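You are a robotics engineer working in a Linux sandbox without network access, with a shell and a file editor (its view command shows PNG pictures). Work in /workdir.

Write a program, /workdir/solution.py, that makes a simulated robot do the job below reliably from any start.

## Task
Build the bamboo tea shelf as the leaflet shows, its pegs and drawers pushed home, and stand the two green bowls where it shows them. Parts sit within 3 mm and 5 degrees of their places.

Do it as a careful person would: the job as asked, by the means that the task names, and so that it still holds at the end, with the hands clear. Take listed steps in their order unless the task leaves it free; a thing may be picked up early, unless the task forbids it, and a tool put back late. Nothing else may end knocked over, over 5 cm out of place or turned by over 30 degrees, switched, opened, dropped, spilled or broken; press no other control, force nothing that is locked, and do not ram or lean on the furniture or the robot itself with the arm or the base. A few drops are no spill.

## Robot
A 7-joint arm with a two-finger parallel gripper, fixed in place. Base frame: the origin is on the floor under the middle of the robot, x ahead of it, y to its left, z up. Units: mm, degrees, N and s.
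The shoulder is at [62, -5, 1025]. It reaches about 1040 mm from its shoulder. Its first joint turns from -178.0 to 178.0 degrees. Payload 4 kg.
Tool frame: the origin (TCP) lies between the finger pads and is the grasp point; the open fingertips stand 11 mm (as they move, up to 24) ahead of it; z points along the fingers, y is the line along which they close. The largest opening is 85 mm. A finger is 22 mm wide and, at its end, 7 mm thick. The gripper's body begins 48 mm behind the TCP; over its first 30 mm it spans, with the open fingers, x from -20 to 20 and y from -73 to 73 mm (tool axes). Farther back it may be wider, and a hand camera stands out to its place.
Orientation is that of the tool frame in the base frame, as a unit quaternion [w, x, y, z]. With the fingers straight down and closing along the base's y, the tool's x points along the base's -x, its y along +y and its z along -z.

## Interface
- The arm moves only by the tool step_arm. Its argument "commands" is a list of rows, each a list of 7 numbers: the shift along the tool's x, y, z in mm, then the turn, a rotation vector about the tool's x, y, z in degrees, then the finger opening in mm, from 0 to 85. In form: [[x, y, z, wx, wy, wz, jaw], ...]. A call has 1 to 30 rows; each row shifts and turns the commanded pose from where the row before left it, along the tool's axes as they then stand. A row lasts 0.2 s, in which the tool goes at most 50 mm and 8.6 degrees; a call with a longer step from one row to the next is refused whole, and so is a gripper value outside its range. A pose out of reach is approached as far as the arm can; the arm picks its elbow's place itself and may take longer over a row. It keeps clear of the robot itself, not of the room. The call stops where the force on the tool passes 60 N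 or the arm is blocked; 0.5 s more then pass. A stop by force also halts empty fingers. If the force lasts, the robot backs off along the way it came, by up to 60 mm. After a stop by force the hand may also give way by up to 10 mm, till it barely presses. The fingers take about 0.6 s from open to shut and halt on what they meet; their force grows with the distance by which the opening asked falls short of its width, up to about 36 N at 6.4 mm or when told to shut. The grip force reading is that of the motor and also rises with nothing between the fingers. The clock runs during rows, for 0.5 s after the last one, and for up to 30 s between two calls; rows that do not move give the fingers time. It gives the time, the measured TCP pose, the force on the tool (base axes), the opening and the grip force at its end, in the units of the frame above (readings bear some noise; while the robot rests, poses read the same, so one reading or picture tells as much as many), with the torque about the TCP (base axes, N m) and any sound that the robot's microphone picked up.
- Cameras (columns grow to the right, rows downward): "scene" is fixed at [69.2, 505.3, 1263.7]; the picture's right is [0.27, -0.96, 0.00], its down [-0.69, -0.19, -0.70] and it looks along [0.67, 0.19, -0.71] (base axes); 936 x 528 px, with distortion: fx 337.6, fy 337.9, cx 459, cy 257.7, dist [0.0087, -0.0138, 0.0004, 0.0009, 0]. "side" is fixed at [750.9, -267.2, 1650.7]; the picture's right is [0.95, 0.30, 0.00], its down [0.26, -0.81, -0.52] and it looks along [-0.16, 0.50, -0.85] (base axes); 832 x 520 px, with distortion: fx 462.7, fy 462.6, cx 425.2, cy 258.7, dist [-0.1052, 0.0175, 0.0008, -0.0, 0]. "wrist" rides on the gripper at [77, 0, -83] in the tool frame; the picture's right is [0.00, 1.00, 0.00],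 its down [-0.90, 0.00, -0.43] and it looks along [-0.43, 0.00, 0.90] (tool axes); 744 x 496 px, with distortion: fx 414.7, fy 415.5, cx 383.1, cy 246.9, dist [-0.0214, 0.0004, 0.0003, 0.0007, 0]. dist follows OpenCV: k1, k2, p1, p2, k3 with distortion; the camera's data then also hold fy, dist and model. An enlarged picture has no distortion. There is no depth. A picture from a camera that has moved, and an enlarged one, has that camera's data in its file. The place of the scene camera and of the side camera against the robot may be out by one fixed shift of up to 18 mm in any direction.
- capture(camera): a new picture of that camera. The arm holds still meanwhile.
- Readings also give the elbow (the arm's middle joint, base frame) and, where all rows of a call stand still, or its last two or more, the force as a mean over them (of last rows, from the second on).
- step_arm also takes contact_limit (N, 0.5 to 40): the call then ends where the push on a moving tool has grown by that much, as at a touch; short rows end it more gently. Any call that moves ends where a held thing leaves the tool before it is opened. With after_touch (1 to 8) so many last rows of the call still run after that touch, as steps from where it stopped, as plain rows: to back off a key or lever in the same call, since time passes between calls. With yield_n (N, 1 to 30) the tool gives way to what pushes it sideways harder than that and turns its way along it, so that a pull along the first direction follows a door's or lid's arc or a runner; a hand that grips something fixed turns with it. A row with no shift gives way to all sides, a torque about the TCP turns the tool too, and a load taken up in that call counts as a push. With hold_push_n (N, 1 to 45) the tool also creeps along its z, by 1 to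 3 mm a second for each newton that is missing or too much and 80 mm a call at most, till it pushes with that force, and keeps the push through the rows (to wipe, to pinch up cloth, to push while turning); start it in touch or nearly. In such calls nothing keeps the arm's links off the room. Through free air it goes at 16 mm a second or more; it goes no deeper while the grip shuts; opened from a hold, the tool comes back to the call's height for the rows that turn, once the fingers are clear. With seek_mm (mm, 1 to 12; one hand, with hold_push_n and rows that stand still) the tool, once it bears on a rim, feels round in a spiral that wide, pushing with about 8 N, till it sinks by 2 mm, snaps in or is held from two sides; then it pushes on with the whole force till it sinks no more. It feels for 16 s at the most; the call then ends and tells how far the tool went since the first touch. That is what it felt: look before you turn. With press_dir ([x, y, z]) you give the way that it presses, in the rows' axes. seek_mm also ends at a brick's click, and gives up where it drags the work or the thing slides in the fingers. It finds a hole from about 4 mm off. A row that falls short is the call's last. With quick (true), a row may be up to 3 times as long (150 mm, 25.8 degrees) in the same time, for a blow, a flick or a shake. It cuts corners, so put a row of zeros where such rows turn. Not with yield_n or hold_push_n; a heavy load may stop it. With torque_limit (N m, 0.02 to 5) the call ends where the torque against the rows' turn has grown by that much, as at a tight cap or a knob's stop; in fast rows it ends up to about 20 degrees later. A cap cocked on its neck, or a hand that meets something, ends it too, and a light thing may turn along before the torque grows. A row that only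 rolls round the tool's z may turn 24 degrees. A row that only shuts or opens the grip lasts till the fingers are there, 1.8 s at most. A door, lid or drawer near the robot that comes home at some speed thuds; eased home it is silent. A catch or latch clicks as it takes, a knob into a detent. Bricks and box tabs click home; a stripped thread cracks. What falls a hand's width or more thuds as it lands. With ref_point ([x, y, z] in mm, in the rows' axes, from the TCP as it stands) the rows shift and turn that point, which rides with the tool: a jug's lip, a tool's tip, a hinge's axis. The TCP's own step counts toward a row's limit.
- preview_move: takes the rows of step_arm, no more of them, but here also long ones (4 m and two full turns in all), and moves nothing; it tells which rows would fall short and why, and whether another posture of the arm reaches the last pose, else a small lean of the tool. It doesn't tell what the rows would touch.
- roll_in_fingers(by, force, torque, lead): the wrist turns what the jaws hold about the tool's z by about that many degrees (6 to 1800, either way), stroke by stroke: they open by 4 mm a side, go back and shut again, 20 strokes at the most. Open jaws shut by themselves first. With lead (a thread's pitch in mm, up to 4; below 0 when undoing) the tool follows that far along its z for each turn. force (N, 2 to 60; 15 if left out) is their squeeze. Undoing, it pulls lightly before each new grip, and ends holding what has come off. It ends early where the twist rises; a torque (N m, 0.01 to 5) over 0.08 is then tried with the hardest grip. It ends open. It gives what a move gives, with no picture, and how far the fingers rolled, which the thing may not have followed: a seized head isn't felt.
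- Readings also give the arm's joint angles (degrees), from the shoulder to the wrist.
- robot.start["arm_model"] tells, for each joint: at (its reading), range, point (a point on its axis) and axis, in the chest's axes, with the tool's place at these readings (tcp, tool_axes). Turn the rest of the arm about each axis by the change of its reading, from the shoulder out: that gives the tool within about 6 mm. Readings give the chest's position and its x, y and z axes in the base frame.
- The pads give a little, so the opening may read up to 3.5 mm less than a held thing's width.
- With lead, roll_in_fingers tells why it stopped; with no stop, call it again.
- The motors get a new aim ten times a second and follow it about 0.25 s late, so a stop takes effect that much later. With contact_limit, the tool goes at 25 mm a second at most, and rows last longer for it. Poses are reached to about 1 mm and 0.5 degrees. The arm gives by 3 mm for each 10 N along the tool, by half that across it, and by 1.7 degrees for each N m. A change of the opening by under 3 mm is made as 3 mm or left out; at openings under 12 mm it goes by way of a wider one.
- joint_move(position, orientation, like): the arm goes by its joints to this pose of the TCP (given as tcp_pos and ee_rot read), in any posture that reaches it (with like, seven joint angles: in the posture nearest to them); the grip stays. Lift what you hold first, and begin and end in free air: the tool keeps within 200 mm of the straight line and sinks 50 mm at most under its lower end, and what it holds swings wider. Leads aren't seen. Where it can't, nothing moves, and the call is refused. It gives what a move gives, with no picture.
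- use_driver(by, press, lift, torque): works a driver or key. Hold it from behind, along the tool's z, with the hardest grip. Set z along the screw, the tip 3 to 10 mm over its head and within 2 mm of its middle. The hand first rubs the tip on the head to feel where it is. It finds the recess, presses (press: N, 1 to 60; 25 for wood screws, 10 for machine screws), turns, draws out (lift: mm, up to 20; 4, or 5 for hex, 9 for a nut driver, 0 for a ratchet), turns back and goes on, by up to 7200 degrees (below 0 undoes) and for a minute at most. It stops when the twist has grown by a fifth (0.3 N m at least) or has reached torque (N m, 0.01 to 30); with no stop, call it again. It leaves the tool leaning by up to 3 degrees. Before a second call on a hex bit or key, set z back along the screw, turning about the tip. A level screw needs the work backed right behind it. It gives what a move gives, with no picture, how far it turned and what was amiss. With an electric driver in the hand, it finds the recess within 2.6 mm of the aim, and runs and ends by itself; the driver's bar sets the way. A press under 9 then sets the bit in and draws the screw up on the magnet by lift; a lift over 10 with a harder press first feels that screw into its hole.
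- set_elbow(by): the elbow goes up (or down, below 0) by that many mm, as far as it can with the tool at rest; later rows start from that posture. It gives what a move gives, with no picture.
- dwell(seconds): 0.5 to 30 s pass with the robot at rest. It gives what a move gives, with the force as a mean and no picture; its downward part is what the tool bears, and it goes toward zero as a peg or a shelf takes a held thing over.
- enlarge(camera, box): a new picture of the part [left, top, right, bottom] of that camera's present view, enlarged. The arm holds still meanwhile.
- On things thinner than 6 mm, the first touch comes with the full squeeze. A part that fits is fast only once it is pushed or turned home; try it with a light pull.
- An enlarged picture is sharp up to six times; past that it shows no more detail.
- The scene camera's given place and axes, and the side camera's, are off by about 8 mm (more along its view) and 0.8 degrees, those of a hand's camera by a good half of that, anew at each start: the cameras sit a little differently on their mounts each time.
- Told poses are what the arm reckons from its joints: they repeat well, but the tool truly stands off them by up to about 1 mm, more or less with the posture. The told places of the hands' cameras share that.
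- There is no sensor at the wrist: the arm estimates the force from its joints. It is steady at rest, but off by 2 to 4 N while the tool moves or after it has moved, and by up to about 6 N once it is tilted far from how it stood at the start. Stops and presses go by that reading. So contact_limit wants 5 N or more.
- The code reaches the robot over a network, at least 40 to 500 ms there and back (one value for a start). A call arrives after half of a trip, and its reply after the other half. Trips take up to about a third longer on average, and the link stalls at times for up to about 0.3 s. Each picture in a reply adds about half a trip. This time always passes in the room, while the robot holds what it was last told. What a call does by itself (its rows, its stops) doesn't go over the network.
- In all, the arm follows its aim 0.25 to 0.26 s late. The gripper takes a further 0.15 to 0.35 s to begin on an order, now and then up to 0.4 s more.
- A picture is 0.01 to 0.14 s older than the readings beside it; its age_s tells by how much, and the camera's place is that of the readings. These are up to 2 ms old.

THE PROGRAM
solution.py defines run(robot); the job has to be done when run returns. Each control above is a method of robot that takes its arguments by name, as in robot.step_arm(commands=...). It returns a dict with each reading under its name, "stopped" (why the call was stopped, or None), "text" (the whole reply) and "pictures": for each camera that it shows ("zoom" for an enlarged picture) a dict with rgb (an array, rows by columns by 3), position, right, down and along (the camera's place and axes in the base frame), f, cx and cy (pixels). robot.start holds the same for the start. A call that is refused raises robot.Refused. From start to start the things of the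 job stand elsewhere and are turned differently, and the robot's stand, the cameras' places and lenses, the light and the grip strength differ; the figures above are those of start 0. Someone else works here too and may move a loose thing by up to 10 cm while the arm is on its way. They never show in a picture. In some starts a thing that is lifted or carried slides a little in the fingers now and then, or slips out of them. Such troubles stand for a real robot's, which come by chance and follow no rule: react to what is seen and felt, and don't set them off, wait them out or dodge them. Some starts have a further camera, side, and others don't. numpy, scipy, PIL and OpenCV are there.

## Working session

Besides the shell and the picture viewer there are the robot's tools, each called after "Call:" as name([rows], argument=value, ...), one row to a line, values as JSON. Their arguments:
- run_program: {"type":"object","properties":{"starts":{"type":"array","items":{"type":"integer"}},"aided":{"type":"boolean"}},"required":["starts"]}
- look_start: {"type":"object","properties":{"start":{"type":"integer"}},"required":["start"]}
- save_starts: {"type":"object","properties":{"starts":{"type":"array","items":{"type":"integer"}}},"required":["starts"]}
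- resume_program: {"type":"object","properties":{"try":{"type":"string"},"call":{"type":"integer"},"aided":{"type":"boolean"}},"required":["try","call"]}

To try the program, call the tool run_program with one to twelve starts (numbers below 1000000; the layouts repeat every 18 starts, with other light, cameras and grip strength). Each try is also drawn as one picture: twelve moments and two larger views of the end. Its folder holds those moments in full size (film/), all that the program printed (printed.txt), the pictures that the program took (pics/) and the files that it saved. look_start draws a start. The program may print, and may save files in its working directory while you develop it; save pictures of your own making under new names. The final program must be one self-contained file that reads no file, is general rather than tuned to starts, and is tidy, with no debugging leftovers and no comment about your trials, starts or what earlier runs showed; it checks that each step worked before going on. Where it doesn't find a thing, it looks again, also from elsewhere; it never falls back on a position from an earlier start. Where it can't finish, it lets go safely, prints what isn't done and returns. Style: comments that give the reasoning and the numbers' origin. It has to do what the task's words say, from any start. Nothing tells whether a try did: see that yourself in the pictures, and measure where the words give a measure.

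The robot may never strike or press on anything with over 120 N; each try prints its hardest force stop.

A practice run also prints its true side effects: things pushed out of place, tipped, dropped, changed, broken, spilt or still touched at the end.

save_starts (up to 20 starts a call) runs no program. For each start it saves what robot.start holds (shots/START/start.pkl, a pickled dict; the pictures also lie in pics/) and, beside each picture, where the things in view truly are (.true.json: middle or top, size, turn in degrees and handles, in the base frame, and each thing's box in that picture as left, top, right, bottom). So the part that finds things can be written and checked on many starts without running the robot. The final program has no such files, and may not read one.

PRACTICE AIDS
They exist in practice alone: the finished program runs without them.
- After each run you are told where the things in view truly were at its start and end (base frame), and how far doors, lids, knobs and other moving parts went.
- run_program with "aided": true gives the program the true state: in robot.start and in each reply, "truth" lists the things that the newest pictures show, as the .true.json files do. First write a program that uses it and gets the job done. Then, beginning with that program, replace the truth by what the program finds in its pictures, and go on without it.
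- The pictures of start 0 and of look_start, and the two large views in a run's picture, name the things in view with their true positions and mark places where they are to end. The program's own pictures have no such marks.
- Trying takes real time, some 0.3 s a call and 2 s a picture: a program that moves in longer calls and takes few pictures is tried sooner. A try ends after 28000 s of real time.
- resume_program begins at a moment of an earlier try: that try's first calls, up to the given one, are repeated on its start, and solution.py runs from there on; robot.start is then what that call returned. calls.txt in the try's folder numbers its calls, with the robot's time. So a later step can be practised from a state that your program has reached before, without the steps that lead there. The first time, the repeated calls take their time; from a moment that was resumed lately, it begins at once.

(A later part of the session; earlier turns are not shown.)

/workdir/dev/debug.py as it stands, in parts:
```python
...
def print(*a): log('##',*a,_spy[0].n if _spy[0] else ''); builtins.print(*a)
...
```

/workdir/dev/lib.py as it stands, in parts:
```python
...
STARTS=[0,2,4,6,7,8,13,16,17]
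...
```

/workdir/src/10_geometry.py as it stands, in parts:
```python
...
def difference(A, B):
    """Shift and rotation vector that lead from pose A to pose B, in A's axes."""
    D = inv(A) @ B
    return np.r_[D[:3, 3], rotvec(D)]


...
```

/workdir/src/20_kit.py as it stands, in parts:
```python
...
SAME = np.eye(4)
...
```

```bash
cd /workdir; cat src/80_build.py; cat dev/debug.py dev/exp5.py dev/build.sh dev/log.sh
```

```text
# ------------------------------------------------------------------ building

# The slots leave 0.5 mm a side, and the arm scatters by as much, so a tenon may need a few tries. These are
# the shifts across its thickness and along its width, where chamfers help.
PECKS = [(0, 0), (0.6, 0), (-0.6, 0), (0, 0), (1.1, 0), (-1.1, 0), (0.3, 1), (-0.3, -1), (1.7, 0), (-1.7, 0),
         (0.8, -1.5), (-0.8, 1.5)]
# Likewise up and sideways for what slides in.
PROBES = [(0, 0), (-1, 0), (1, 0), (-2, 0), (-0.5, 1.5), (-0.5, -1.5), (2, 0)]


class Builder(Scout):
    """Takes the parts and builds them in, checking each by the hand's camera."""

    def __init__(self, robot):
        super().__init__(robot)
        self.working = None    # the tool's pose that the present try is about
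        self.way_out = None    # the shift that gets the hand out of where it is working
        self.source = None     # where the held part was taken from

    # -------------------------------------------------------------- taking and letting go

    def pick(self, thing, plan):
        """Look at a part from two sides, then take it. False if it lies too differently for the plan."""
        arm, grip = self.arm, plan.grip
        twin = inv(thing.pose) @ plan.start
        tool = self.working = plan.start @ grip.tool
        arm.jaw = 85.0
        views = self.looks([backed(tool, 110) @ shift(*side) for side in ((0, 100), (0, -100), (-70, 0), (70, 0))], 1)
        close = [arm.close_up(view, thing.shape, thing.pose) for view in views]
        self.travel(backed(tool, 80), [tool])
        views.append(arm.look())
        self.check_loose(views, thing.middle, 140)
        if any(t.lost for t in self.things):
            self.working = None
            raise Trouble(f"the {thing.kind}, or something next to it, is not where it was")
        self.refit(thing, close + [arm.close_up(views[-1], thing.shape, thing.pose)], 1.5)
        if thing.kind == "bowl":
            # Nothing shows how a bowl is turned about its own axis, so that stays as planned.
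            thing.pose = thing.pose @ turn(EZ, difference(thing.pose @ twin, plan.start)[5])
        self.source = thing.pose @ twin
        tool = self.source @ grip.tool
        if min(self.room(tool, grip.opening, thing), self.room(tool, grip.width, thing)) < 0.3:
            return False
        arm.jaw = grip.opening
        arm.glide(backed(tool, 60), backed(tool, 40), rest=1)
        self.way_out = -50 * tool[:3, 2]
        if not arm.move(tool, step=5, contact_limit=8):
            if distance(arm.tool, tool)[0] > 3:
                raise Trouble(f"the fingers met something on the way to the {thing.kind}")
            arm.move(backed(arm.aim, 1))
        arm.fingers(0)
        if not grip.feels_right(arm.gap):
            arm.fingers(grip.opening)
            raise Trouble(f"the fingers did not close on the {thing.kind}")
        # Closing, the pads centre the part and turn it square with them.
        off = difference(arm.tool, tool) * (1, 0, 1, 0, 1, 0)
        self.held, self.grip, self.in_hand = thing, grip, small_pose(off) @ inv(grip.tool)
        self.way_out = 40 * EZ
        # One picture tells little about depth. Now the part still lies as it did, so its height and tilt
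        # are known and the picture tells the rest; later it can only have slid down and tilted.
        self.in_hand = self.fit_held(self.picture_of_held()[1], 1.5, 0.05, 0.1)[1]
        arm.glide(raised(arm.aim, 15), step=4)
        arm.glide(raised(arm.aim, 35), step=12)
        self.way_out = None
        return True

    def picture_of_held(self):
        view = self.arm.look()
        return view, self.arm.close_up(view, self.held.shape, view.tool @ self.in_hand)

    def fit_held(self, view, across, down, tilt):
        """Fit the held part, which between the pads can slide across and down, and tilt about the line along
        which they close; a round one turns other ways too. Gives the share of edges seen and its pose."""
        sinking = -view.tool[2, :3]
        pads = shift(z=tip_reach(self.grip.width) - 8) @ turn(EY, np.degrees(np.arctan2(sinking[0], sinking[2])))
        shape = Shape.union([(self.held.shape, inv(pads) @ self.in_hand)])
        other = 2 if self.grip.round else 0.4
        T, share, count = fit(shape, view.tool @ pads, [view], [across, 0.5, down, other, tilt, other], self.others(),
                              max(across, down, 2))
        if count < 15:
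            # The shelf hides it, so the picture says nothing either way.
            return 0.5, self.in_hand
        return share, inv(view.tool) @ T @ inv(pads) @ self.in_hand if share >= 0.5 else self.in_hand

    def look_holding(self):
        """A picture, from which the part's pose in the fingers is found anew: it may have slid."""
        if not self.grip.feels_right(self.arm.gap):
            raise Trouble(f"the {self.held.kind} is not between the pads as it was")
        view, close = self.picture_of_held()
        share, in_hand = self.fit_held(close, 0.05, 3, 2)
        for reach in (5, 12):
            if share < 0.85:
                slid = self.fit_held(close, reach, reach, 2 * reach)
                if slid[0] > share + 0.1:
                    share, in_hand = slid
        if share < 0.5:
            raise Trouble(f"the {self.held.kind} does not show in the fingers as it should")
        self.in_hand = in_hand
        return view

    def carrying(self, T):
        """The tool's pose that puts the held part at T."""
        return T @ inv(self.in_hand)

    def let_go(self):
        arm, thing = self.arm, self.held
        thing.pose = arm.tool @ self.in_hand
        arm.fingers(self.grip.opening)
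        self.held, self.way_out = None, -50 * arm.aim[:3, 2]
        arm.glide(backed(arm.aim, 25), step=8)
        arm.glide(backed(arm.aim, 55), rest=1)
        self.way_out = None

    def set_down(self, goal):
        """Stand the held part on a free spot."""
        self.working = self.carrying(goal)
        self.travel(raised(self.working, 35), [self.working])
        self.in_hand = self.fit_held(self.arm.look(), 3, 5, 8)[1]
        self.way_out = 40 * EZ
        self.arm.move(raised(self.carrying(goal), 12), raised(self.carrying(goal), -6), step=3, contact_limit=6)
        self.let_go()

    def at_shelf(self, point):
        x, y, _ = apply(inv(self.plinth.pose), point)
        return abs(x) < 160 and abs(y) < 70

    def fetch(self, step):
        """Take a part for a step, with a grip that lets it be built in."""
        goal = self.plinth.pose @ step.place
        for _ in range(6):
            loose = [t for t in self.things if t.kind == step.kind and t.place is None and not t.lost]
            plans = [(t, *Planner(self, t).plan(goal, step.approach)) for t in loose]
            plans = [p for p in plans if p[1]]
            if not plans:
                raise Trouble(f"no {step.kind} can be taken")
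            # One that lies on or against the shelf would be in the way of the others.
            thing, plan, last = min(plans, key=lambda p: p[1].cost - 5 * self.at_shelf(p[0].middle))
            if self.pick(thing, plan):
                if last:
                    # From here on the part's axes are those that it will have in the shelf.
                    twin = inv(plan.goal) @ goal
                    self.in_hand, self.source = self.in_hand @ twin, self.source @ twin
                    return
                self.set_down(plan.goal)
        raise Trouble(f"no {step.kind} could be taken")

    # -------------------------------------------------------------- putting in

    def home(self, step, views):
        """Where the part has to go, as the pictures show the parts that take it."""
        base = [t for t in self.built() if t.kind in step.base]
        # Under a light push the upper frame rocks along the shelf, by up to 10 mm.
        rocked = np.array([0, 4, 8]) * step.place[0, 0] if step.kind == "peg" else [0]
        fits = [self.fit_built(base, self.plinth.pose @ shift(x), views, [0.7 + (len(rocked) > 1), 0.7, 0.5, 0.05, 0.05, 0.3], 2.5)
                for x in rocked]
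        return max(fits, key=lambda f: f[1])[0] @ step.place

    def place(self, step):
        arm, thing = self.arm, self.held
        home = self.plinth.pose @ step.place
        self.working = self.carrying(home @ step.out(step.short))
        # From higher up and to the side, the held part does not hide its place.
        base = np.vstack([apply(t.pose, t.shape.points) for t in self.built() if t.kind in step.base])
        base = base[np.argsort(np.linalg.norm(base - home[:3, 3], axis=1))[:400:2]]
        sides = ((0, -60, 75), (0, 40, 75), (0, 0, 75), (0, 110, 195))
        tools = [shift(*self.plinth.pose[:3, :3] @ side) @ self.carrying(home @ step.hover) for side in sides]
        views = self.looks(sorted(tools, key=lambda T: self.in_sight(T, arm.gap, base) < 0.08), 1, self.look_holding)
        if views:
            self.fit_shelf(views, 6)
        home = self.plinth.pose @ step.place
        self.travel(raised(self.carrying(home @ step.hover), 30), [self.carrying(home @ step.out(step.short))])
        self.look_holding()
        self.way_out = 30 * EZ
        if not arm.move(raised(self.carrying(home @ step.hover), 2 * step.level), step=5, rest=1, contact_limit=7):
            raise Trouble(f"the {thing.kind} met something on the way to its place")
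        self.way_out = home[:3, :3] @ step.way * -(step.engage - step.short + 12)
        if not (self.slide_in if step.level else self.lower_in)(step, views):
            raise Trouble(f"the {thing.kind} does not go in")
        thing.place = step.place
        self.let_go()

    def against_home(self, step):
        """The held part's pose in the axes of its home, by a new picture of both."""
        view = self.look_holding()
        self.fit_shelf([view], 5 if step.level else 1.5)
        return inv(self.home(step, [view])) @ view.tool @ self.in_hand

    def lower_in(self, step, views):
        arm, shape = self.arm, self.held.shape
        for count, nudge in enumerate(PECKS):
            if count % 3 == 0:
                arm.glide(raised(arm.aim, 9 * (count > 0)), rest=1)
                seen = views + [self.look_holding()]
                self.fit_shelf(seen, 2.5)
                home = self.home(step, seen)
            aim = home @ shift(*nudge)
            arm.glide(self.carrying(aim @ step.out(step.engage + 4)), step=4)
            arm.move(self.carrying(aim @ step.out(-3)), step=2, contact_limit=6)
            height = difference(home, arm.tool @ self.in_hand)[2]
            if height < 4.5:
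                if step.engage:
                    # 3 mm of the arm's give are about 10 N.
                    arm.move(raised(arm.aim, -3), step=1, rest=1)
                    arm.move(raised(arm.aim, 3), step=1.5, rest=1)
                # A board that rests on a tenon with one end sinks at the fingers all the same.
                if apply(self.against_home(step), shape.corners)[:, 2].max() < shape.hi[2] + 4.5:
                    return True
                height -= 8
            arm.glide(raised(arm.aim, max(3, step.engage + 4 - height)), step=3)
        return False

    def slide_in(self, step, views):
        """The shelf would move before the arm feels it, so a picture has to show that the part has entered."""
        arm = self.arm
        # A peg that brushes the board takes the upper frame along by up to 10 mm before it slides.
        rock = 9 * (step.kind == "peg")
        for up, aside in PROBES:
            seen = views + [self.look_holding()]
            self.fit_shelf(seen, 3)
            aim = self.home(step, seen) @ shift(*(up * EZ + aside * np.cross(EZ, step.way)))
            before, inside = aim @ step.out(step.engage + 5), aim @ step.out(step.engage - 7 - rock)
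            path = [inside]
            if step.kind == "drawer":
                # One corner goes in first, 3 mm clear of its upright, and is then brought up against
                # that, which leaves the other corner all the play.
                skew = shift(51.5, 28) @ turn(EZ, 5) @ shift(-51.5, -28)
                before = before @ shift(-3) @ skew
                path = [inside @ shift(-3) @ skew, inside @ shift(1) @ skew, inside @ shift(1), inside]
            arm.move(self.carrying(before), step=2, rest=1, contact_limit=6)
            arm.move(*map(self.carrying, path), step=1.5, twist=1, rest=1, contact_limit=8)
            if -self.against_home(step)[:3, 3] @ step.way < step.engage - 3.5:
                arm.move(self.carrying(aim @ step.out(step.short - rock / 2)), step=2, rest=1, contact_limit=8)
                if -self.against_home(step)[:3, 3] @ step.way < step.engage - 11:
                    return True
            depth = difference(aim @ step.hover, arm.aim @ self.in_hand)[:3] @ step.way
            arm.glide(shift(*aim[:3, :3] @ step.way * -depth) @ arm.aim, step=3)
            arm.glide(raised(arm.aim, 2), rest=1)
            views = []
        return False

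    # -------------------------------------------------------------- checking and pushing home

    def look_at(self, step):
        """Two pictures of a part's place, from in front of the shelf and from two sides."""
        point = apply(step.place, SHAPES[step.kind].middle)
        front = point + (0, -60 - 30 * (step.kind == "drawer"), 0)
        self.arm.jaw = 85.0
        return self.looks([aimed(self.plinth.pose, at, yaw, tilt, way) for way in (130, 190) for at, yaw, tilt in (
            (front, 90, 0), (front, 270, 0), (point, 180, 30), (front, 120, 20), (front, 240, 20), (point, 0, 0))], 2)

    def way_left(self, thing, step, views):
        """How far a part has yet to be pushed; None if it does not show at its place, nor on its way in."""
        home = self.plinth.pose @ step.place
        starts = [home @ shift(*(-by * step.way)) for by in (np.arange(0, step.engage - 5, 5) if step.level else [0])]
        fits = [fit(thing.shape, T, views, [2, 2, 1, 1.5, 1.5, 2], self.others(thing), 3.5) for T in starts]
        T, share, count = max(fits, key=lambda f: f[1] * f[2] / (f[2] + 10))
        off = difference(home, T)
        left = -off[:3] @ step.way if step.level else 0.0
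        askew = np.linalg.norm(off[3:5] if thing.kind == "bowl" else off[3:])
        # The task allows 3 mm and 5 degrees; what is only part way in has more play.
        if share < 0.5 or np.linalg.norm(off[:3] + left * step.way) > 2.7 + 0.08 * left or askew > 4.5 + 0.2 * left:
            return None
        thing.pose = T
        return left

    def easiest(self, options, *leave_out):
        """Of some (pose, stations) for the tool, the one that is easiest for the arm."""
        costs = self.awkward(np.array([tool for tool, _ in options]))
        costs = [c + self.tight(*option, *leave_out) if c < 6 else np.inf for c, option in zip(costs, options)]
        if not np.isfinite(min(costs)):
            raise Trouble("the hand finds no room to push")
        self.working = options[np.argmin(costs)][0]
        return self.working

    def squeeze_peg(self, step, left):
        """Pinch the peg's head and the tenon together over the shaft; so the frame bears none of the push."""
        arm, opening = self.arm, min(37 + 2 * left, 85)
        options = []
        for yaw, tilt in itertools.product((90, 270), (0, 10, -10, 20, -20)):
            # The head's end and the tenon's far face will be 25 mm apart; the shaft is 8 mm high.
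            tips = shift(-2.5, 0, 10.5 + 4 * np.sin(np.radians(abs(tilt)))) @ turn(EZ, yaw) @ turn(EY, tilt) @ DOWN
            tool = self.plinth.pose @ step.place @ backed(tips, tip_reach(opening))
            options.append((tool, [(backed(tool, way), opening) for way in (0, 40)]))
        tool = self.easiest(options, *[t for t in self.built() if t.kind == "peg"])
        arm.jaw = opening
        self.travel(backed(tool, 40), [tool])
        self.way_out = -40 * tool[:3, 2]
        if not arm.move(tool, step=3, contact_limit=6):
            raise Trouble("the fingers met something on the way to the peg")
        # The fingertips reach further as they close, so the hand backs off by as much.
        for gap in np.linspace(opening, 25, int((opening - 25) / 6) + 2)[1:]:
            arm.jaw = gap
            arm.move(backed(tool, tip_reach(gap) - tip_reach(opening)), rest=1)
        arm.fingers(0)
        arm.fingers(max(arm.gap, 25) + 12)
        arm.glide(backed(arm.aim, 45), step=10)
        self.way_out = None

    def push_drawer(self, drawer, step, left, further):
        """Push the knob with the shut fingers, to where it is when the drawer's front is flush."""
        arm, home = self.arm, self.plinth.pose @ step.place
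        options = []
        for tilt, roll in itertools.product(range(10, 60, 10), (0, 90, 180, 270)):
            tool = turn(EX, tilt) @ turn(EZ, roll) @ DOWN
            points = apply(tool, hand_points(0))
            lowest = points[:, 2].min()
            front = points[(np.abs(points[:, 0]) < 7) & (points[:, 2] < lowest + 14)]
            lead = front[front[:, 1].argmax()]
            tool = home @ shift(0, further - 45 - lead[1], 21 - lead[2]) @ tool
            start = shift(*home[:3, 1] * -(left + further + 8)) @ tool
            options.append((tool, [(tool, 0), (start, 0), (raised(start, 50), 0)]))
        tool = self.easiest(options, drawer)
        start = shift(*home[:3, 1] * -(left + further + 8)) @ tool
        arm.jaw = 0.0
        self.travel(raised(start, 50), [start, tool])
        self.way_out = home[:3, :3] @ (0, -25, 25)
        if not arm.move(start, step=5, contact_limit=7):
            raise Trouble("the fingers met something on the way to the drawer")
        arm.move(tool, step=2, rest=1, contact_limit=10)
        arm.glide(shift(*home[:3, 1] * -25) @ arm.aim, step=6)
        arm.glide(raised(arm.aim, 50))
        self.way_out = None

    def settle(self, thing, step):
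        """See that a part is at its place, and push a peg or a drawer till it is home."""
        for pushes in range(5):
            left = self.way_left(thing, step, self.register([self.arm.look()], 5)) if step.engage and not step.level else None
            if left is None:
                left = self.way_left(thing, step, self.register(self.look_at(step), 5))
            if left is None:
                thing.place = None
                raise Trouble(f"the {thing.kind} is not at its place")
            if not step.level or (left < 1.2 and pushes):
                return
            if thing.kind == "peg":
                self.squeeze_peg(step, max(left, 0))
            else:
                # The plinth's back rail stops a drawer 1 mm past flush.
                self.push_drawer(thing, step, left, 1.0 + 0.7 * pushes)
        raise Trouble(f"the {thing.kind} does not go home")

import pickle, os, time as _time, builtins
_log=open('log.txt','w')
def log(*a): builtins.print(*a,file=_log,flush=True)
_spy=[None]
def print(*a): log('##',*a,_spy[0].n if _spy[0] else ''); builtins.print(*a)
BUDGET=1300; _fit=fit; _count=[0]; _quiet=[False]
def _overlay(view,shape,T,others):
    im=view.rgb.copy(); e=Edges(view,shape,T,list(others),3)
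    if e.count:
        for a,w in zip(e.at,e.weight): cv2.circle(im,(int(a[0]*16),int(a[1]*16)),10,(255,0,0) if w>0.5 else (0,120,255),-1,cv2.LINE_AA,4)
    return im
def fit(shape,start,views,spread,others=(),reach=6.0,lens=None,**kw):
    import sys
    T,s,n=_fit(shape,start,views,spread,others,reach,lens,**kw)
    f=sys._getframe(1); who=f.f_code.co_name
    if who=='fit_built': who=f.f_back.f_code.co_name
    if who=='_fit_frame': who=f.f_back.f_back.f_code.co_name
    if who=='<listcomp>': who=f.f_back.f_code.co_name
    if views and who not in ('find',) and f.f_back.f_code.co_name not in ('find','<listcomp>'):
        name=next((k for k,v in SHAPES.items() if v is shape),'').replace(' ','_')
        _count[0]+=1
        log(f'   fit{_count[0]:03d} {who} {name} at {np.round(T[:3,3],1)} moved {np.round(difference(start,T),1)} share {s:.2f} n {n} pic {getattr(views[-1],"call",0)}')
        if not _quiet[0]:
            os.makedirs('fits',exist_ok=True)
            cv2.imwrite(f'fits/{_count[0]:03d}.jpg',_overlay(views[-1],shape,T,others)[:,:,::-1],[1,85])
    return T,s,n
class Spy:
    def __init__(s,r): _spy[0]=s; s._r=r; s.start=r.start; s.Refused=r.Refused; s.n=0; s.log=open('moves.txt','w'); s.truths=open('truths.pkl','wb')
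    def __getattr__(s,k):
        f=getattr(s._r,k)
        def g(**kw):
            s.n+=1
            if s.n>BUDGET or _time.time()-_t0>2400: raise SystemError('budget')
            try: r=f(**kw)
            except s.Refused as e:
                log(f'   [{s.n}] REFUSED',k,e); raise
            extra=[l for l in r['text'].split('\n') if not l.startswith(('time_s','tcp_pos','ee_rot','contact_force','wrist_torque','finger_gap','gripper_force','joint angles','elbow','chest','joints allow','taken','every row','stopped in row','mean force')) and 'times; it has' not in l]
            if extra: log(f'   [{s.n}] {k}:',extra)
            if r.get('stopped'): log(f'   [{s.n}] STOP',r['stopped'] if 'as much as was asked' not in r['stopped'] else 'touch')
            s.log.write(f"{s.n} {k} rows={len(kw.get('commands',[]))} { {a:b for a,b in kw.items() if a in ('contact_limit','hold_push_n','seek_mm')} } t={r.get('time_s')} p={r.get('tcp_pos')} q={r.get('ee_rot')} F={r.get('contact_force')} M={r.get('wrist_torque')} gap={r.get('finger_gap')} gf={r.get('gripper_force')} j={r.get('joint angles')} {'STOP' if r.get('stopped') else ''}\n"); s.log.flush()
            if 'truth' in r and k=='capture': s.truth=r['truth']; pickle.dump((s.n,r['truth']),s.truths); s.truths.flush()
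            return r
        return g
_look=Arm.look
def _look2(self,box=None):
    v=_look(self,box); v.call=self.robot.n; return v
Arm.look=_look2
_wl=Builder.against_home
def _wl2(self,step):
    r=_wl(self,step); log('   way_left',np.round(difference(SAME,r),1),'F',self.arm.force); return r
Builder.against_home=_wl2
np.set_printoptions(precision=2,suppress=True,linewidth=200)
_ms=Builder.way_left
def _ms2(self,thing,step,views):
    r=_ms(self,thing,step,views); log('   MEASURE',thing.kind,None if r is None else np.round(difference(self.plinth.pose@step.place,thing.pose),1)); return r
Builder.way_left=_ms2


def save_state(B,k):
    pickle.dump(dict(kin={k:v for k,v in B.arm.kinematics.__dict__.items()},fix=B.arm.lens.fix,cast=B.arm.lens.cast,table=B.table,aim=B.arm.aim,jaw=B.arm.jaw,things=[(t.kind,t.pose,t.place,t.lost) for t in B.things]),open(f'state{k}.pkl','wb'))
def load_state(robot,path):
    d=pickle.load(open(path,'rb'))
    if not isinstance(d,dict):
        st=pickle.load(open('/workdir/shots/0/start.pkl','rb'))
        d=dict(kin=Kinematics(st).__dict__,fix=d[0],cast=d[1],table=d[2],aim=d[3],jaw=d[4],things=[t+(False,) for t in d[5]])
    init=Kinematics.__init__; Kinematics.__init__=lambda s,_: s.__dict__.update(d['kin'])
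    B=Builder(robot); Kinematics.__init__=init
    B.arm.lens.fix,B.arm.lens.cast,B.table,B.arm.aim,B.arm.jaw=d['fix'],d['cast'],d['table'],d['aim'],d['jaw']
    for kind,T,place,lost in d['things']:
        t=Thing(kind,T); t.lost=lost
        if place is not None: t.place=SAME if kind=='plinth' else next(s.place for s in STEPS if s.kind==kind and np.allclose(s.place,place))
        B.things.append(t)
    B.plinth=B.things[0]
    return B

def _mem():
    import resource; return resource.getrusage(resource.RUSAGE_SELF).ru_maxrss//1024

_run=run; _Job=Job; _t0=_time.time()
def load_job(robot,path):
    global Builder
    keep=Builder; Builder=_Job
    B=load_state(robot,path); Builder=keep
    B.done=[s for s in STEPS if B.part_at(s)]
    return B
class Job(_Job):
    def __new__(cls,robot): return object.__new__(cls)
    def __init__(self,robot):
        if RESUME: self.__dict__.update(load_job(robot,f'/workdir/runs/{RESUME[0]}/state{RESUME[1]}.pkl').__dict__); robot.n=RESUME[2]
        else: super().__init__(robot)
    def survey(self):
        if RESUME: return
        _quiet[0]=True; super().survey(); _quiet[0]=False
        log('survey',self.arm.robot.n,'MB',_mem(),round(_time.time()-_t0),difference(SAME,self.arm.lens.fix),[t.kind for t in self.things if t.lost or t.kind in FIXTURES])
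    def do(self,step):
        k=STEPS.index(step); log('STEP',k,step.kind,self.arm.robot.n,'t',round(_time.time()-_t0))
        if not self.held and not os.path.exists(f'state{k}.pkl'): save_state(self,k)
        super().do(step)
    def pick(self,thing,plan):
        g=plan.grip; log('  PICK',thing.kind,np.round(thing.middle),'cost',round(plan.cost,1),'grip',np.round(g.tool[:3,3]),g.width,np.round(g.tool[:3,0],1),'lean',round(180-lean(plan.start@g.tool)),round(180-lean(plan.goal@g.tool)),self.arm.robot.n)
        return super().pick(thing,plan)
    def inspect(self):
        log('INSPECT',self.arm.robot.n); save_state(self,f'_i{self.arm.robot.n}'); super().inspect(); log('  after inspect: done',[STEPS.index(s) for s in self.done],'lost',[t.kind for t in self.things if t.lost])
    def put_away(self):
        log('PUT AWAY',self.arm.robot.n); super().put_away()
    def search_round(self,point):
        l=[t for t in self.things if t.lost]; super().search_round(point)
        log('  SEARCH',self.arm.robot.n,[(t.kind,None if t.lost else (np.round(t.middle),round(lean(t.pose)))) for t in l])
def run(robot):
    try: _run(Spy(robot))
    except Exception:
        import traceback; log(traceback.format_exc()); raise
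#!/bin/bash
cd /workdir; cat src/*.py "$@" > solution.py; python3 -m py_compile solution.py && echo built; date
#!/bin/bash
# compact view of a log: dev/log.sh run [from-regex] [lines]
awk "/${2:-STEP}/,0" /workdir/runs/$1/log.txt | grep -vE "${4:-refit|measure |home  at}" | sed -E 's/ at \[[^]]*\]//; s/ +/ /g; s/\[ /[/g; s/moved //; s/share //; s/-0\. /0 /g; s/-0\.\]/0]/g' | cut -c1-120 | head -${3:-80}
```

```bash
cd /workdir; ls runs/020_start7 | head -30; dev/log.sh 020_start7 survey 70 'fit[0-9]+ |way_left|STOP touch|MEASURE'; cat runs/020_start7/printed.txt | head -30
```

```text
calls.txt
film
film.png
fits
log.txt
moves.txt
pics
printed.txt
solution.py
state0.pkl
state_i275.pkl
state_i400.pkl
state_i479.pkl
state_i521.pkl
state_i632.pkl
truths.pkl
 SEARCH 87 [('long board', (array([439., -464., 753.]), 2)), ('short board', (array([401., -556., 753.]), 3)), ('tall up
 SEARCH 124 [('tall upright', None), ('drawer', None), ('drawer', None), ('short upright', (array([486., 70., 772.]), 2)
 SEARCH 158 [('tall upright', (array([489., 162., 794.]), 1)), ('drawer', None), ('drawer', None), ('short upright', (ar
 SEARCH 194 [('long board', (array([439., -463., 753.]), 0)), ('drawer', (array([613., -633., 760.]), 9)), ('drawer', No
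 SEARCH 231 [('drawer', (array([343., -681., 755.]), 177)), ('short upright', None), ('short upright', None), ('short up
 SEARCH 268 [('long board', None), ('short upright', (array([486., -22., 771.]), 1)), ('short upright', (array([486., 24
survey 268 MB 729 696 [7.45 -2.98 5.56 0.22 -0.2 1.19] ['leaflet', 'long board', 'rack']
STEP 0 short upright 268 t 696
 PICK short upright [488. 70. 770.] cost -0.3 grip [0 0. 39.] 56 [-1. 0. 0] lean 0 0 268
## Trouble: the short upright, or something next to it, is not where it was. 274
INSPECT 275
 SEARCH 296 [('long board', None)]
 SEARCH 333 [('long board', None), ('drawer', None), ('short upright', None), ('short upright', None)]
 SEARCH 367 [('long board', (array([438., -464., 753.]), 1)), ('short board', (array([399., -555., 752.]), 1)), ('tall u
 SEARCH 380 [('tall upright', (array([486., 115., 796.]), 0)), ('drawer', None), ('short upright', (array([484., -22., 7
 SEARCH 392 [('drawer', (array([344., -680., 759.]), 176))]
 after inspect: done [] lost ['tall upright']
STEP 0 short upright 392 t 1237
 PICK short upright [486. 24. 772.] cost -0.3 grip [0 0. 39.] 56 [-1. 0. 0] lean 1 0 392
## Trouble: the short upright, or something next to it, is not where it was. 399
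INSPECT 400
 SEARCH 422 [('tall upright', None)]
 SEARCH 459 [('long board', None), ('short board', None), ('tall upright', (array([489., 163., 794.]), 1)), ('drawer', N
 SEARCH 471 [('long board', None), ('short board', (array([400., -499., 835.]), 45)), ('drawer', (array([343., -680., 75
 after inspect: done [] lost ['long board']
STEP 0 short upright 471 t 1515
 PICK short upright [486. 24. 773.] cost -0.3 grip [0 0. 39.] 56 [-1. 0. 0] lean 0 0 471
## Trouble: the short upright, or something next to it, is not where it was. 478
INSPECT 479
 SEARCH 501 [('long board', (array([438., -464., 753.]), 3)), ('tall upright', (array([569., -601., 798.]), 16))]
 SEARCH 513 [('drawer', (array([343., -679., 758.]), 178))]
 after inspect: done [] lost ['tall upright']
STEP 0 short upright 513 t 1680
 PICK short upright [489. 71. 771.] cost -0.3 grip [0 0. 39.] 56 [-1. 0. 0] lean 0 0 513
## Trouble: the short upright, or something next to it, is not where it was. 520
INSPECT 521
 SEARCH 543 [('tall upright', None)]
 SEARCH 580 [('long board', None), ('tall upright', None), ('drawer', None), ('short upright', (array([486., 70., 773.])
 SEARCH 613 [('long board', None), ('tall upright', None), ('drawer', None), ('short upright', None)]
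 SEARCH 625 [('long board', None), ('tall upright', (array([500., -489., 844.]), 143)), ('drawer', (array([343., -680., 
 after inspect: done [] lost ['long board']
STEP 0 short upright 625 t 2080
 PICK short upright [489. -18. 770.] cost -0.3 grip [0 0. 39.] 56 [-1. 0. 0] lean 1 0 625
## Trouble: the short upright, or something next to it, is not where it was. 631
INSPECT 632
 SEARCH 653 [('long board', (array([437., -463., 754.]), 9))]
 SEARCH 665 [('tall upright', None), ('short upright', None)]
 SEARCH 702 [('tall upright', None), ('drawer', None), ('short upright', (array([485., -22., 771.]), 1)), ('short uprigh
 SEARCH 736 [('tall upright', None), ('drawer', None), ('bowl', (array([653., -22., 743.]), 2))]
 SEARCH 748 [('tall upright', None), ('drawer', (array([343., -680., 758.]), 178)), ('peg', None)]
Traceback (most recent call last):
 File "solution.py", line 2105, in run
 try: _run(Spy(robot))
 ~~~~^^^^^^^^^^^^
 File "solution.py", line 1989, in run
 job.work()
 ~~~~~~~~^^
 File "solution.py", line 1951, in work
 self.inspect()
 ~~~~~~~~~~~~^^
 File "solution.py", line 2098, in inspect
 log('INSPECT',self.arm.robot.n); save_state(self,f'_i{self.arm.robot.n}'); super().inspect(); log(' after inspect: done
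 ~~~~~~~~~~~~~~~^^
 File "solution.py", line 1931, in inspect
 self.search_round(thing.middle)
 ~~~~~~~~~~~~~~~~~^^^^^^^^^^^^^^
 File "solution.py", line 2102, in search_round
 l=[t for t in self.things if t.lost]; super().search_round(point)
 ~~~~~~~~~~~~~~~~~~~~^^^^^^^
 File "solution.py", line 1383, in search_round
Trouble: the short upright, or something next to it, is not where it was.
Trouble: the short upright, or something next to it, is not where it was.
Trouble: the short upright, or something next to it, is not where it was.
Trouble: the short upright, or something next to it, is not where it was.
Trouble: the short upright, or something next to it, is not where it was.
Traceback (most recent call last):
  File "solution.py", line 2105, in run
    try: _run(Spy(robot))
         ~~~~^^^^^^^^^^^^
  File "solution.py", line 1989, in run
    job.work()
    ~~~~~~~~^^
  File "solution.py", line 1951, in work
    self.inspect()
    ~~~~~~~~~~~~^^
  File "solution.py", line 2098, in inspect
    log('INSPECT',self.arm.robot.n); save_state(self,f'_i{self.arm.robot.n}'); super().inspect(); log('  after inspect: done',[STEPS.index(s) for s in self.done],'lost',[t.kind for t in self.things if t.lost])
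                                                                               ~~~~~~~~~~~~~~~^^
  File "solution.py", line 1931, in inspect
    self.search_round(thing.middle)
    ~~~~~~~~~~~~~~~~~^^^^^^^^^^^^^^
  File "solution.py", line 2102, in search_round
    l=[t for t in self.things if t.lost]; super().search_round(point)
                                          ~~~~~~~~~~~~~~~~~~~~^^^^^^^
  File "solution.py", line 1383, in search_round
    views = self.around(point)
```

```bash
cd /workdir; cat dev/lib.py; cat dev/t_find.py; ls shots
```

```text
import glob,pickle,sys
for f in sorted(glob.glob('/workdir/src/*.py')): exec(compile(open(f).read(),f,'exec'),globals())
def q2T(q,p): return pose(Rotation.from_quat([q[1],q[2],q[3],q[0]]).as_matrix(),p)
def loadv(path,lens,gap=85):
    pic,tr,p,q=pickle.load(open(path+'.pkl','rb'))
    return View(pic,lens,q2T(q,p),gap)
def overlay(view,items,scale=1,others=(),res=False):
    im=cv2.resize(view.rgb,None,fx=scale,fy=scale,interpolation=cv2.INTER_CUBIC)
    for k,(sh,T) in enumerate(items):
        e=Edges(view,sh,T,list(others)+[(s,t,0.0) for j,(s,t) in enumerate(items) if j!=k],4)
        if not e.count: continue
        for a,w in zip(e.at,e.weight):
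            c=((a+0.5)*scale-0.5)*16
            cv2.circle(im,(int(c[0]),int(c[1])),14,(255,0,0) if w>0.5 else (0,120,255),-1,cv2.LINE_AA,4)
    return im
def save(path,ims,cols=2):
    h=max(i.shape[0] for i in ims);w=max(i.shape[1] for i in ims)
    M=np.zeros((h*((len(ims)+cols-1)//cols),w*cols,3),np.uint8)
    for k,i in enumerate(ims): M[k//cols*h:k//cols*h+i.shape[0],k%cols*w:k%cols*w+i.shape[1]]=i
    cv2.imwrite(path,M[:,:,::-1])
def edge_report(views,shape,T,others=(),reach=1.5):
    """least squares shift of every straight model edge, in mm"""
    acc={}
    for v in views:
        sc=v.f[0]/np.linalg.norm(apply(T,shape.middle)-v.pose[:3,3])
        e=Edges(v,shape,T,list(others),max(3,reach*sc))
        if not e.count: continue
        way=e.found[np.arange(e.count),np.argmax(e.strength*np.exp(-0.5*(e.found/(max(2,0.7*reach*sc)))**2),1)]
        J=np.array([e.offset(T@shift(*(0.01*a)))/0.01 for a in np.eye(3)]).T
        idx=cKDTree(shape.points).query(e.points)[1]
        for k,i in enumerate(idx):
            ax=np.argmax(np.abs(shape.along[i]))
            if abs(shape.along[i][ax])<0.999 or e.weight[k]<0.25 or e.strength[k].max()<0.3: continue
            key=(ax,)+tuple(np.round(np.delete(shape.points[i],ax),2))
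            acc.setdefault(key,{}).setdefault(id(v),[]).append(np.r_[np.delete(J[k],ax),way[k]]/e.scale[k])
    for key in sorted(acc):
        rows=np.array([np.median(r,0) for r in acc[key].values() if len(r)>=3])
        if not len(rows): continue
        A=rows[:,:2];x=np.linalg.solve(A.T@A+0.03*np.eye(2),A.T@rows[:,2])
        n=[a for i,a in enumerate('xyz') if i!=key[0]]
        print(f"along {'xyz'[key[0]]}: {n[0]}={key[1]:7.2f}{x[0]:+.2f} {n[1]}={key[2]:7.2f}{x[1]:+.2f} views {len(rows)} rms {np.sqrt(np.mean((A@x-rows[:,2])**2)):.2f}")
np.set_printoptions(precision=2,suppress=True,linewidth=160)
import json
def loadp(path,lens,gap=None):
    d=json.load(open(path+'.json')); d['rgb']=cv2.imread(path+'.png')[:,:,::-1]
    v=View(d,lens,gap=gap)
    if 'wrist' in path or 'zoom' in path: v.tool=v.told@inv(CAMERA_IN_TOOL)
    return v
def rectify(v,T,u0,u1,w0,w1,s=8,grid=5):
    """plane z=0 of T, x right, y up"""
    U,W=np.meshgrid(np.arange(u0,u1,1/s),np.arange(w1,w0,-1/s))
    P=apply(T,np.c_[U.ravel(),W.ravel(),np.zeros(U.size)])
    im=v.sample(v.rgb,v.project(P).reshape(U.shape+(2,))).copy()
    for u in range(int(np.ceil(u0/grid))*grid,int(u1),grid):
        for w in range(int(np.ceil(w0/grid))*grid,int(w1),grid):
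            c=(int((u-u0)*s),int((w1-w)*s)); cv2.circle(im,c,1,(255,0,0) if (u%10==0 and w%10==0) else (0,0,255),-1)
    for w in range(int(np.ceil(w0/10))*10,int(w1),10): cv2.putText(im,str(w),(0,int((w1-w)*s)+4),0,0.45,(255,255,255))
    return im
import os
KIND={'shelf plinth':'plinth','short upright':'short upright','tall upright':'tall upright','long shelf board':'long board','short shelf board':'short board','locking peg':'peg','small tea drawer':'drawer','celadon tea bowl':'bowl'}
def survey(s,run='012',fixed=True):
    D=f'/workdir/runs/{run}_start{s}/'
    fix,P,truth=pickle.load(open(D+'state.pkl','rb')); L=Lens()
    if fixed: L.fix=fix
    W=sorted(f[:-4] for f in os.listdir(D+'pics') if f.endswith('wrist.png'))
    return [loadp(D+'pics/'+w,L,85) for w in W],P,truth
def true_things(truth):
    return [(KIND[t['name']],shift(*t['centre'])@turn(EZ,t['yaw'])@shift(*-SHAPES[KIND[t['name']]].middle),t['tilt']) for t in truth if t['name'] in KIND]
STARTS=[0,2,4,6,7,8,13,16,17]
def pics_by_call(D):
    """call number -> picture path, for the calls that this run made itself"""
    W=sorted((f[:-4] for f in os.listdir(D+'pics') if f.endswith(('wrist.png','zoom.png'))),key=lambda f:int(f.split('_')[0]))
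    calls=[int(l.split()[0]) for l in open(D+'moves.txt') if l.split()[1] in('capture','enlarge')]
    return dict(zip(calls[::-1],[D+'pics/'+w for w in W[::-1]]))
class Dummy: pass
def bench_from(path,cls=None):
    d=pickle.load(open(path,'rb')); B=object.__new__(cls or Job); B.arm=Dummy(); B.arm.lens=Lens(); B.arm.kinematics=object.__new__(Kinematics); B.arm.kinematics.__dict__.update(d['kin'])
    B.arm.lens.fix,B.arm.lens.cast,B.table,B.arm.aim,B.arm.jaw,B.arm.gap=d['fix'],d['cast'],d['table'],d['aim'],d['jaw'],85
    B.things=[];B.held=None;B.failed=[];B.done=[]
    for kind,T,place,lost in d['things']:
        t=Thing(kind,pose(Rotation.from_matrix(T[:3,:3]).as_matrix(),T[:3,3])); t.lost=lost
        if place is not None: t.place=SAME if kind=='plinth' else next(s.place for s in STEPS if s.kind==kind and np.allclose(s.place,place))
        B.things.append(t)
    B.plinth=B.things[0]; return B
exec(open('/workdir/dev/lib.py').read())
import time
def err(kind,T,truth):
    c=apply(T,SHAPES[kind].middle)
    k,G,tilt=min(true_things(truth),key=lambda t:np.linalg.norm(apply(t[1],SHAPES[t[0]].middle)-c))
    yaw=min(abs(wrap(heading((T@w)[:3,0])-heading(G[:3,0]))) for w in TWINS.get(kind,[SAME]))
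    d=np.linalg.norm(apply(G,SHAPES[k].middle)-c)
    return f"{'' if k==kind and d<6 else '!!!'+k}{d:.1f}mm/{0 if kind=='bowl' else yaw:.0f}/t{min(lean(T),180-lean(T)):.0f}({tilt})"
import resource
for s in ([int(a) for a in sys.argv[1:]] or STARTS):
    V,P,truth=survey(s); V[0].lens.balance(V[3:11]); t0=time.time(); z=P[2,3]
    known=[(SHAPES['plinth'],P,1.0)]; lo=np.r_[np.maximum(P[:2,3]-620,(-50,-900)),z]; hi=np.r_[np.minimum(P[:2,3]+620,1000),z+18]
    F,sh=find('drawing',[SAME],V[1:11],known,lo+(0,0,15),hi)
    t=[t for t in truth if t['name']=='shelf leaflet'][0]
    T=shift(*t['centre'])@turn(EZ,t['yaw'])@shift(0,-t['size'][1]/2,-t['size'][2]/2)
    print(s,None if F is None else difference(T,F),round(sh,2),round(time.time()-t0,1))
    known.append((SHAPES['leaflet'],T,-1.0))
    for kind,n in LOOSE.items():
        for _ in range(n):
            t0=time.time(); T,sh=find(kind,[SAME],V[1:11],known,lo,hi)
            print(f"  {kind[:9]} {sh:.2f} {err(kind,T,truth) if T is not None else None} {time.time()-t0:.0f}s",end=';')
            if T is not None: known.append((SHAPES[kind],T,1.0))
    print()
    print("MB",resource.getrusage(resource.RUSAGE_SELF).ru_maxrss//1024)
0
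1
10
11
12
13
14
15
16
17
2
3
4
5
6
7
8
9
```

```bash
cd /workdir; head -40 runs/020_start7/log.txt | cut -c1-170; python3 -c "
exec(open('dev/lib.py').read())
for s in STARTS:
    fix,P,truth=pickle.load(open(f'runs/012_start{s}/state.pkl','rb')) if os.path.exists(f'runs/012_start{s}/state.pkl') else (None,None,None)
    if fix is not None: print(s,difference(SAME,fix),P[:3,3],[ (t['centre'],t['yaw']) for t in truth if 'plinth' in t['name']])
"; grep -h '^survey' runs/0{19,20}*/log.txt
```

```text
   fit001 _find_plinth plinth at [ 511.  -243.8  732.3] moved [ 3.9 -3.  -8.7  0.   0.  -0.2] share 0.89 n 941 pic 9
   fit002 _find_plinth plinth at [ 512.6 -232.4  734.3] moved [ 7.5  1.5 -6.7 -0.  -0.2  0.4] share 0.61 n 864 pic 9
   fit003 _find_plinth plinth at [ 512.4 -232.6  734.4] moved [  7.3 -10.3  -6.6  -0.   -0.2   0.3] share 0.60 n 869 pic 9
   fit004 _find_plinth plinth at [ 510.9 -244.2  732.2] moved [ 4.2  8.8 -8.8  0.   0.  -0.2] share 0.89 n 942 pic 9
   fit005 _find_plinth plinth at [ 545.5 -102.5  736.6] moved [ 17.4 -43.4 -52.4   0.   -0.1   2.7] share 0.28 n 1282 pic 12
   fit006 _find_plinth plinth at [ 537.5 -105.4  744.1] moved [-14.5  35.4 -44.9   0.    0.1   1.6] share 0.36 n 1346 pic 12
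   fit007 _find_plinth plinth at [ 487.1 -230.4  735.3] moved [23.7 25.1 66.3 -0.   0.  -5.2] share 0.63 n 701 pic 12
   fit008 _find_plinth plinth at [ 508.2 -241.7  734.8] moved [-10.7  -5.   65.8  -0.   -0.1  -4.9] share 0.81 n 926 pic 12
   fit009 _find_plinth plinth at [ 508.  -241.9  735. ] moved [-9.5  6.7 66.  -0.  -0.1 -4.9] share 0.81 n 930 pic 12
   fit010 _find_plinth plinth at [ 486.9 -230.8  735.2] moved [22.3 13.3 66.2 -0.   0.  -5.2] share 0.63 n 702 pic 12
   fit011 _find_plinth plinth at [ 512.9 -228.6  613.9] moved [-14.3  -8.6   4.9   0.   -0.   -3.3] share 0.13 n 897 pic 12
   fit012 _find_plinth plinth at [ 517.  -225.3  605. ] moved [11.7 13.2 -4.  -0.   0.  -1.4] share 0.15 n 980 pic 12
   fit013 _fit_plinth plinth at [ 509.6 -244.1  733.6] moved [-0.1 -1.3  1.3  0.2 -0.  -0. ] share 0.86 n 2125 pic 9
   fit014 _fit_plinth plinth at [ 510.  -243.1  731.6] moved [-1.   0.5 -2.   0.1 -0.2 -0.9] share 0.89 n 1967 pic 51
   fit015 survey drawing at [ 725.5 -289.8  747. ] moved [-4.9 -1.3  9.9  2.  -0.4 -1. ] share 0.76 n 989 pic 3
   fit016 fitted long_board at [ 439.5 -463.2  750.1] moved [ 2.8 -0.2 -1.2 -0.3  1.4  0.2] share 0.46 n 1085 pic 69
   fit017 fitted long_board at [ 436.2 -464.2  737.7] moved [-0.5 -0.8  2.5  2.4  0.2  0.2] share 0.27 n 1088 pic 69
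   fit018 fitted long_board at [ 437.  -463.6  751.4] moved [ 0.7 -0.2  8.2 -0.5 -0.2  0.2] share 0.44 n 1068 pic 69
   fit019 fitted long_board at [ 439.4 -463.2  750.2] moved [ 2.4 -0.3 -9.1 -0.3  1.4  0.2] share 0.46 n 1084 pic 69
   fit020 fitted long_board at [ 438.3 -460.9  757.6] moved [ 1.5  2.2 -9.7  1.2  0.  -0.3] share 0.49 n 1034 pic 69
   fit021 fitted tall_upright at [488.8 119.6 759. ] moved [-0.4  0.2  5.5 -0.2 -0.3 -0.7] share 0.78 n 334 pic 75
   fit022 fitted drawer at [ 342.8 -674.1  738.8] moved [ 3.1 -1.5  3.4 -3.  -0.3 -0.2] share 0.51 n 1168 pic 72
   fit023 fitted drawer at [ 341.3 -676.1  720.7] moved [ 1.5 -3.4  1.2 -6.  -3.4  1.6] share 0.33 n 1235 pic 72
   fit024 fitted drawer at [ 336.6 -671.3  730.2] moved [-3.1  1.4  2.9  3.   1.  -0.2] share 0.58 n 1244 pic 72
   fit025 fitted drawer at [ 342.7 -674.   739.1] moved [ 3.  -1.2 -4.3 -3.  -0.4 -0.1] share 0.51 n 1168 pic 72
   fit026 fitted drawer at [ 337.8 -670.6  751.1] moved [-1.9  2.2 -0.1  0.6  4.  -1.1] share 0.48 n 1208 pic 72
   fit027 fitted drawer at [ 606.3 -634.1  737.7] moved [-1.3  5.2  3.9  5.6  0.8 -0.8] share 0.57 n 880 pic 69
   fit028 fitted drawer at [ 601.6 -634.9  729.3] moved [-3.1  9.7 11.4  8.5  3.9 -2.3] share 0.55 n 902 pic 69
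   fit029 fitted drawer at [ 611.3 -635.9  731.4] moved [-2.1 -0.1  5.6 -2.6  3.8  1.7] share 0.45 n 1048 pic 69
   fit030 fitted drawer at [ 604.3 -635.5  740. ] moved [-3.1  6.8 -1.8  6.9  3.3 -2.4] share 0.59 n 896 pic 69
   fit031 fitted drawer at [ 607.6 -636.5  742.1] moved [-3.3  3.3 -7.7  1.7  1.1 -0.3] share 0.36 n 983 pic 69
   fit032 fitted short_upright at [489.5  75.7 749.8] moved [ 3.8 -3.5  1.6 -3.9 -3.9  0.1] share 0.48 n 501 pic 75
   fit033 fitted short_upright at [487.7  72.  734.2] moved [ 0.1 -1.5  2.  -4.  -0.6  0.3] share 0.40 n 496 pic 75
   fit034 fitted short_upright at [488.   69.4 739.7] moved [-2.4 -1.8 -0.5 -5.5  2.5  2.2] share 0.33 n 468 pic 75
   fit035 fitted short_upright at [485.9  73.4 759.3] moved [ 1.6  0.2  3.1  2.4  2.  -2.7] share 0.62 n 413 pic 75
   fit036 fitted short_upright at [485.8  73.4 759.7] moved [ 1.6  0.3 -4.6  2.6  2.1 -2.8] share 0.61 n 406 pic 75
   fit037 fitted short_upright at [489.7  29.9 749.1] moved [-2.   3.9 -0.6  4.9  0.1 -0.1] share 0.50 n 458 pic 75
   fit038 fitted short_upright at [485.5  25.4 739. ] moved [ 2.1 -0.5  5.5  4.9 -1.4 -0.4] share 0.42 n 423 pic 75
   fit039 fitted short_upright at [491.5  28.3 744.7] moved [-0.5  5.6  3.2  8.3 -0.2  2.7] share 0.44 n 481 pic 75
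   fit040 fitted short_upright at [488.8  29.1 753.3] moved [-1.1  3.  -4.3  3.3 -2.3 -0.9] share 0.49 n 439 pic 75
0 [-1.17  1.73 -8.11  0.04  0.29 -0.55] [502.02 372.82 730.48] [([503.0, 373.0, 745.0], -25.0)]
2 [ 2.37 -5.37 -9.94 -0.02  0.24 -0.1 ] [ 465.82 -207.58  730.62] [([467.0, -209.0, 745.0], -100.0)]
4 [-0.53  0.45  4.99 -0.12  0.64 -0.04] [ 460.4  -123.69  731.44] [([462.0, -124.0, 745.0], -58.0)]
6 [-1.29 -0.15  7.8   0.38 -0.09 -1.28] [532.14 415.19 730.66] [([532.0, 415.0, 745.0], -40.0)]
7 [ 7.07 -3.37  5.91  0.15 -0.15  1.03] [ 510.01 -242.98  731.19] [([510.0, -244.0, 745.0], -90.0)]
8 [-0.72  1.69  0.6   0.33 -0.08 -1.06] [515.26 343.58 730.89] [([516.0, 343.0, 745.0], -42.0)]
13 [ 1.77  2.62  0.08  0.19 -0.53  0.39] [ 462.88 -222.86  730.51] [([462.0, -223.0, 745.0], -76.0)]
16 [ 5.83  2.5   2.05 -0.46  0.15 -0.23] [466.4  -56.63 730.58] [([467.0, -57.0, 745.0], -89.0)]
17 [-3.14  0.02 -5.23 -0.31  0.06 -0.61] [456.23 409.03 730.96] [([456.0, 409.0, 745.0], -38.0)]
survey 88 138 [ 0.72  2.99  0.56  0.25 -0.3  -0.19] ['leaflet', 'rack', 'mat']
survey 52 102 [  2.46  -5.42 -10.21  -0.01   0.22  -0.02] ['leaflet', 'rack', 'mat']
survey 52 MB 537 75 [ 6.26  2.54  1.71 -0.47  0.02 -0.17] ['leaflet', 'rack', 'mat']
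survey 51 MB 452 72 [-0.75  0.12  4.87 -0.16  0.7  -0.03] ['leaflet', 'rack', 'mat']
survey 268 MB 729 696 [ 7.45 -2.98  5.56  0.22 -0.2   1.19] ['leaflet', 'long board', 'rack']
survey 87 MB 554 122 [ 0.12  1.72  0.56  0.34 -0.23 -0.71] ['leaflet', 'drawer', 'rack', 'mat']
```

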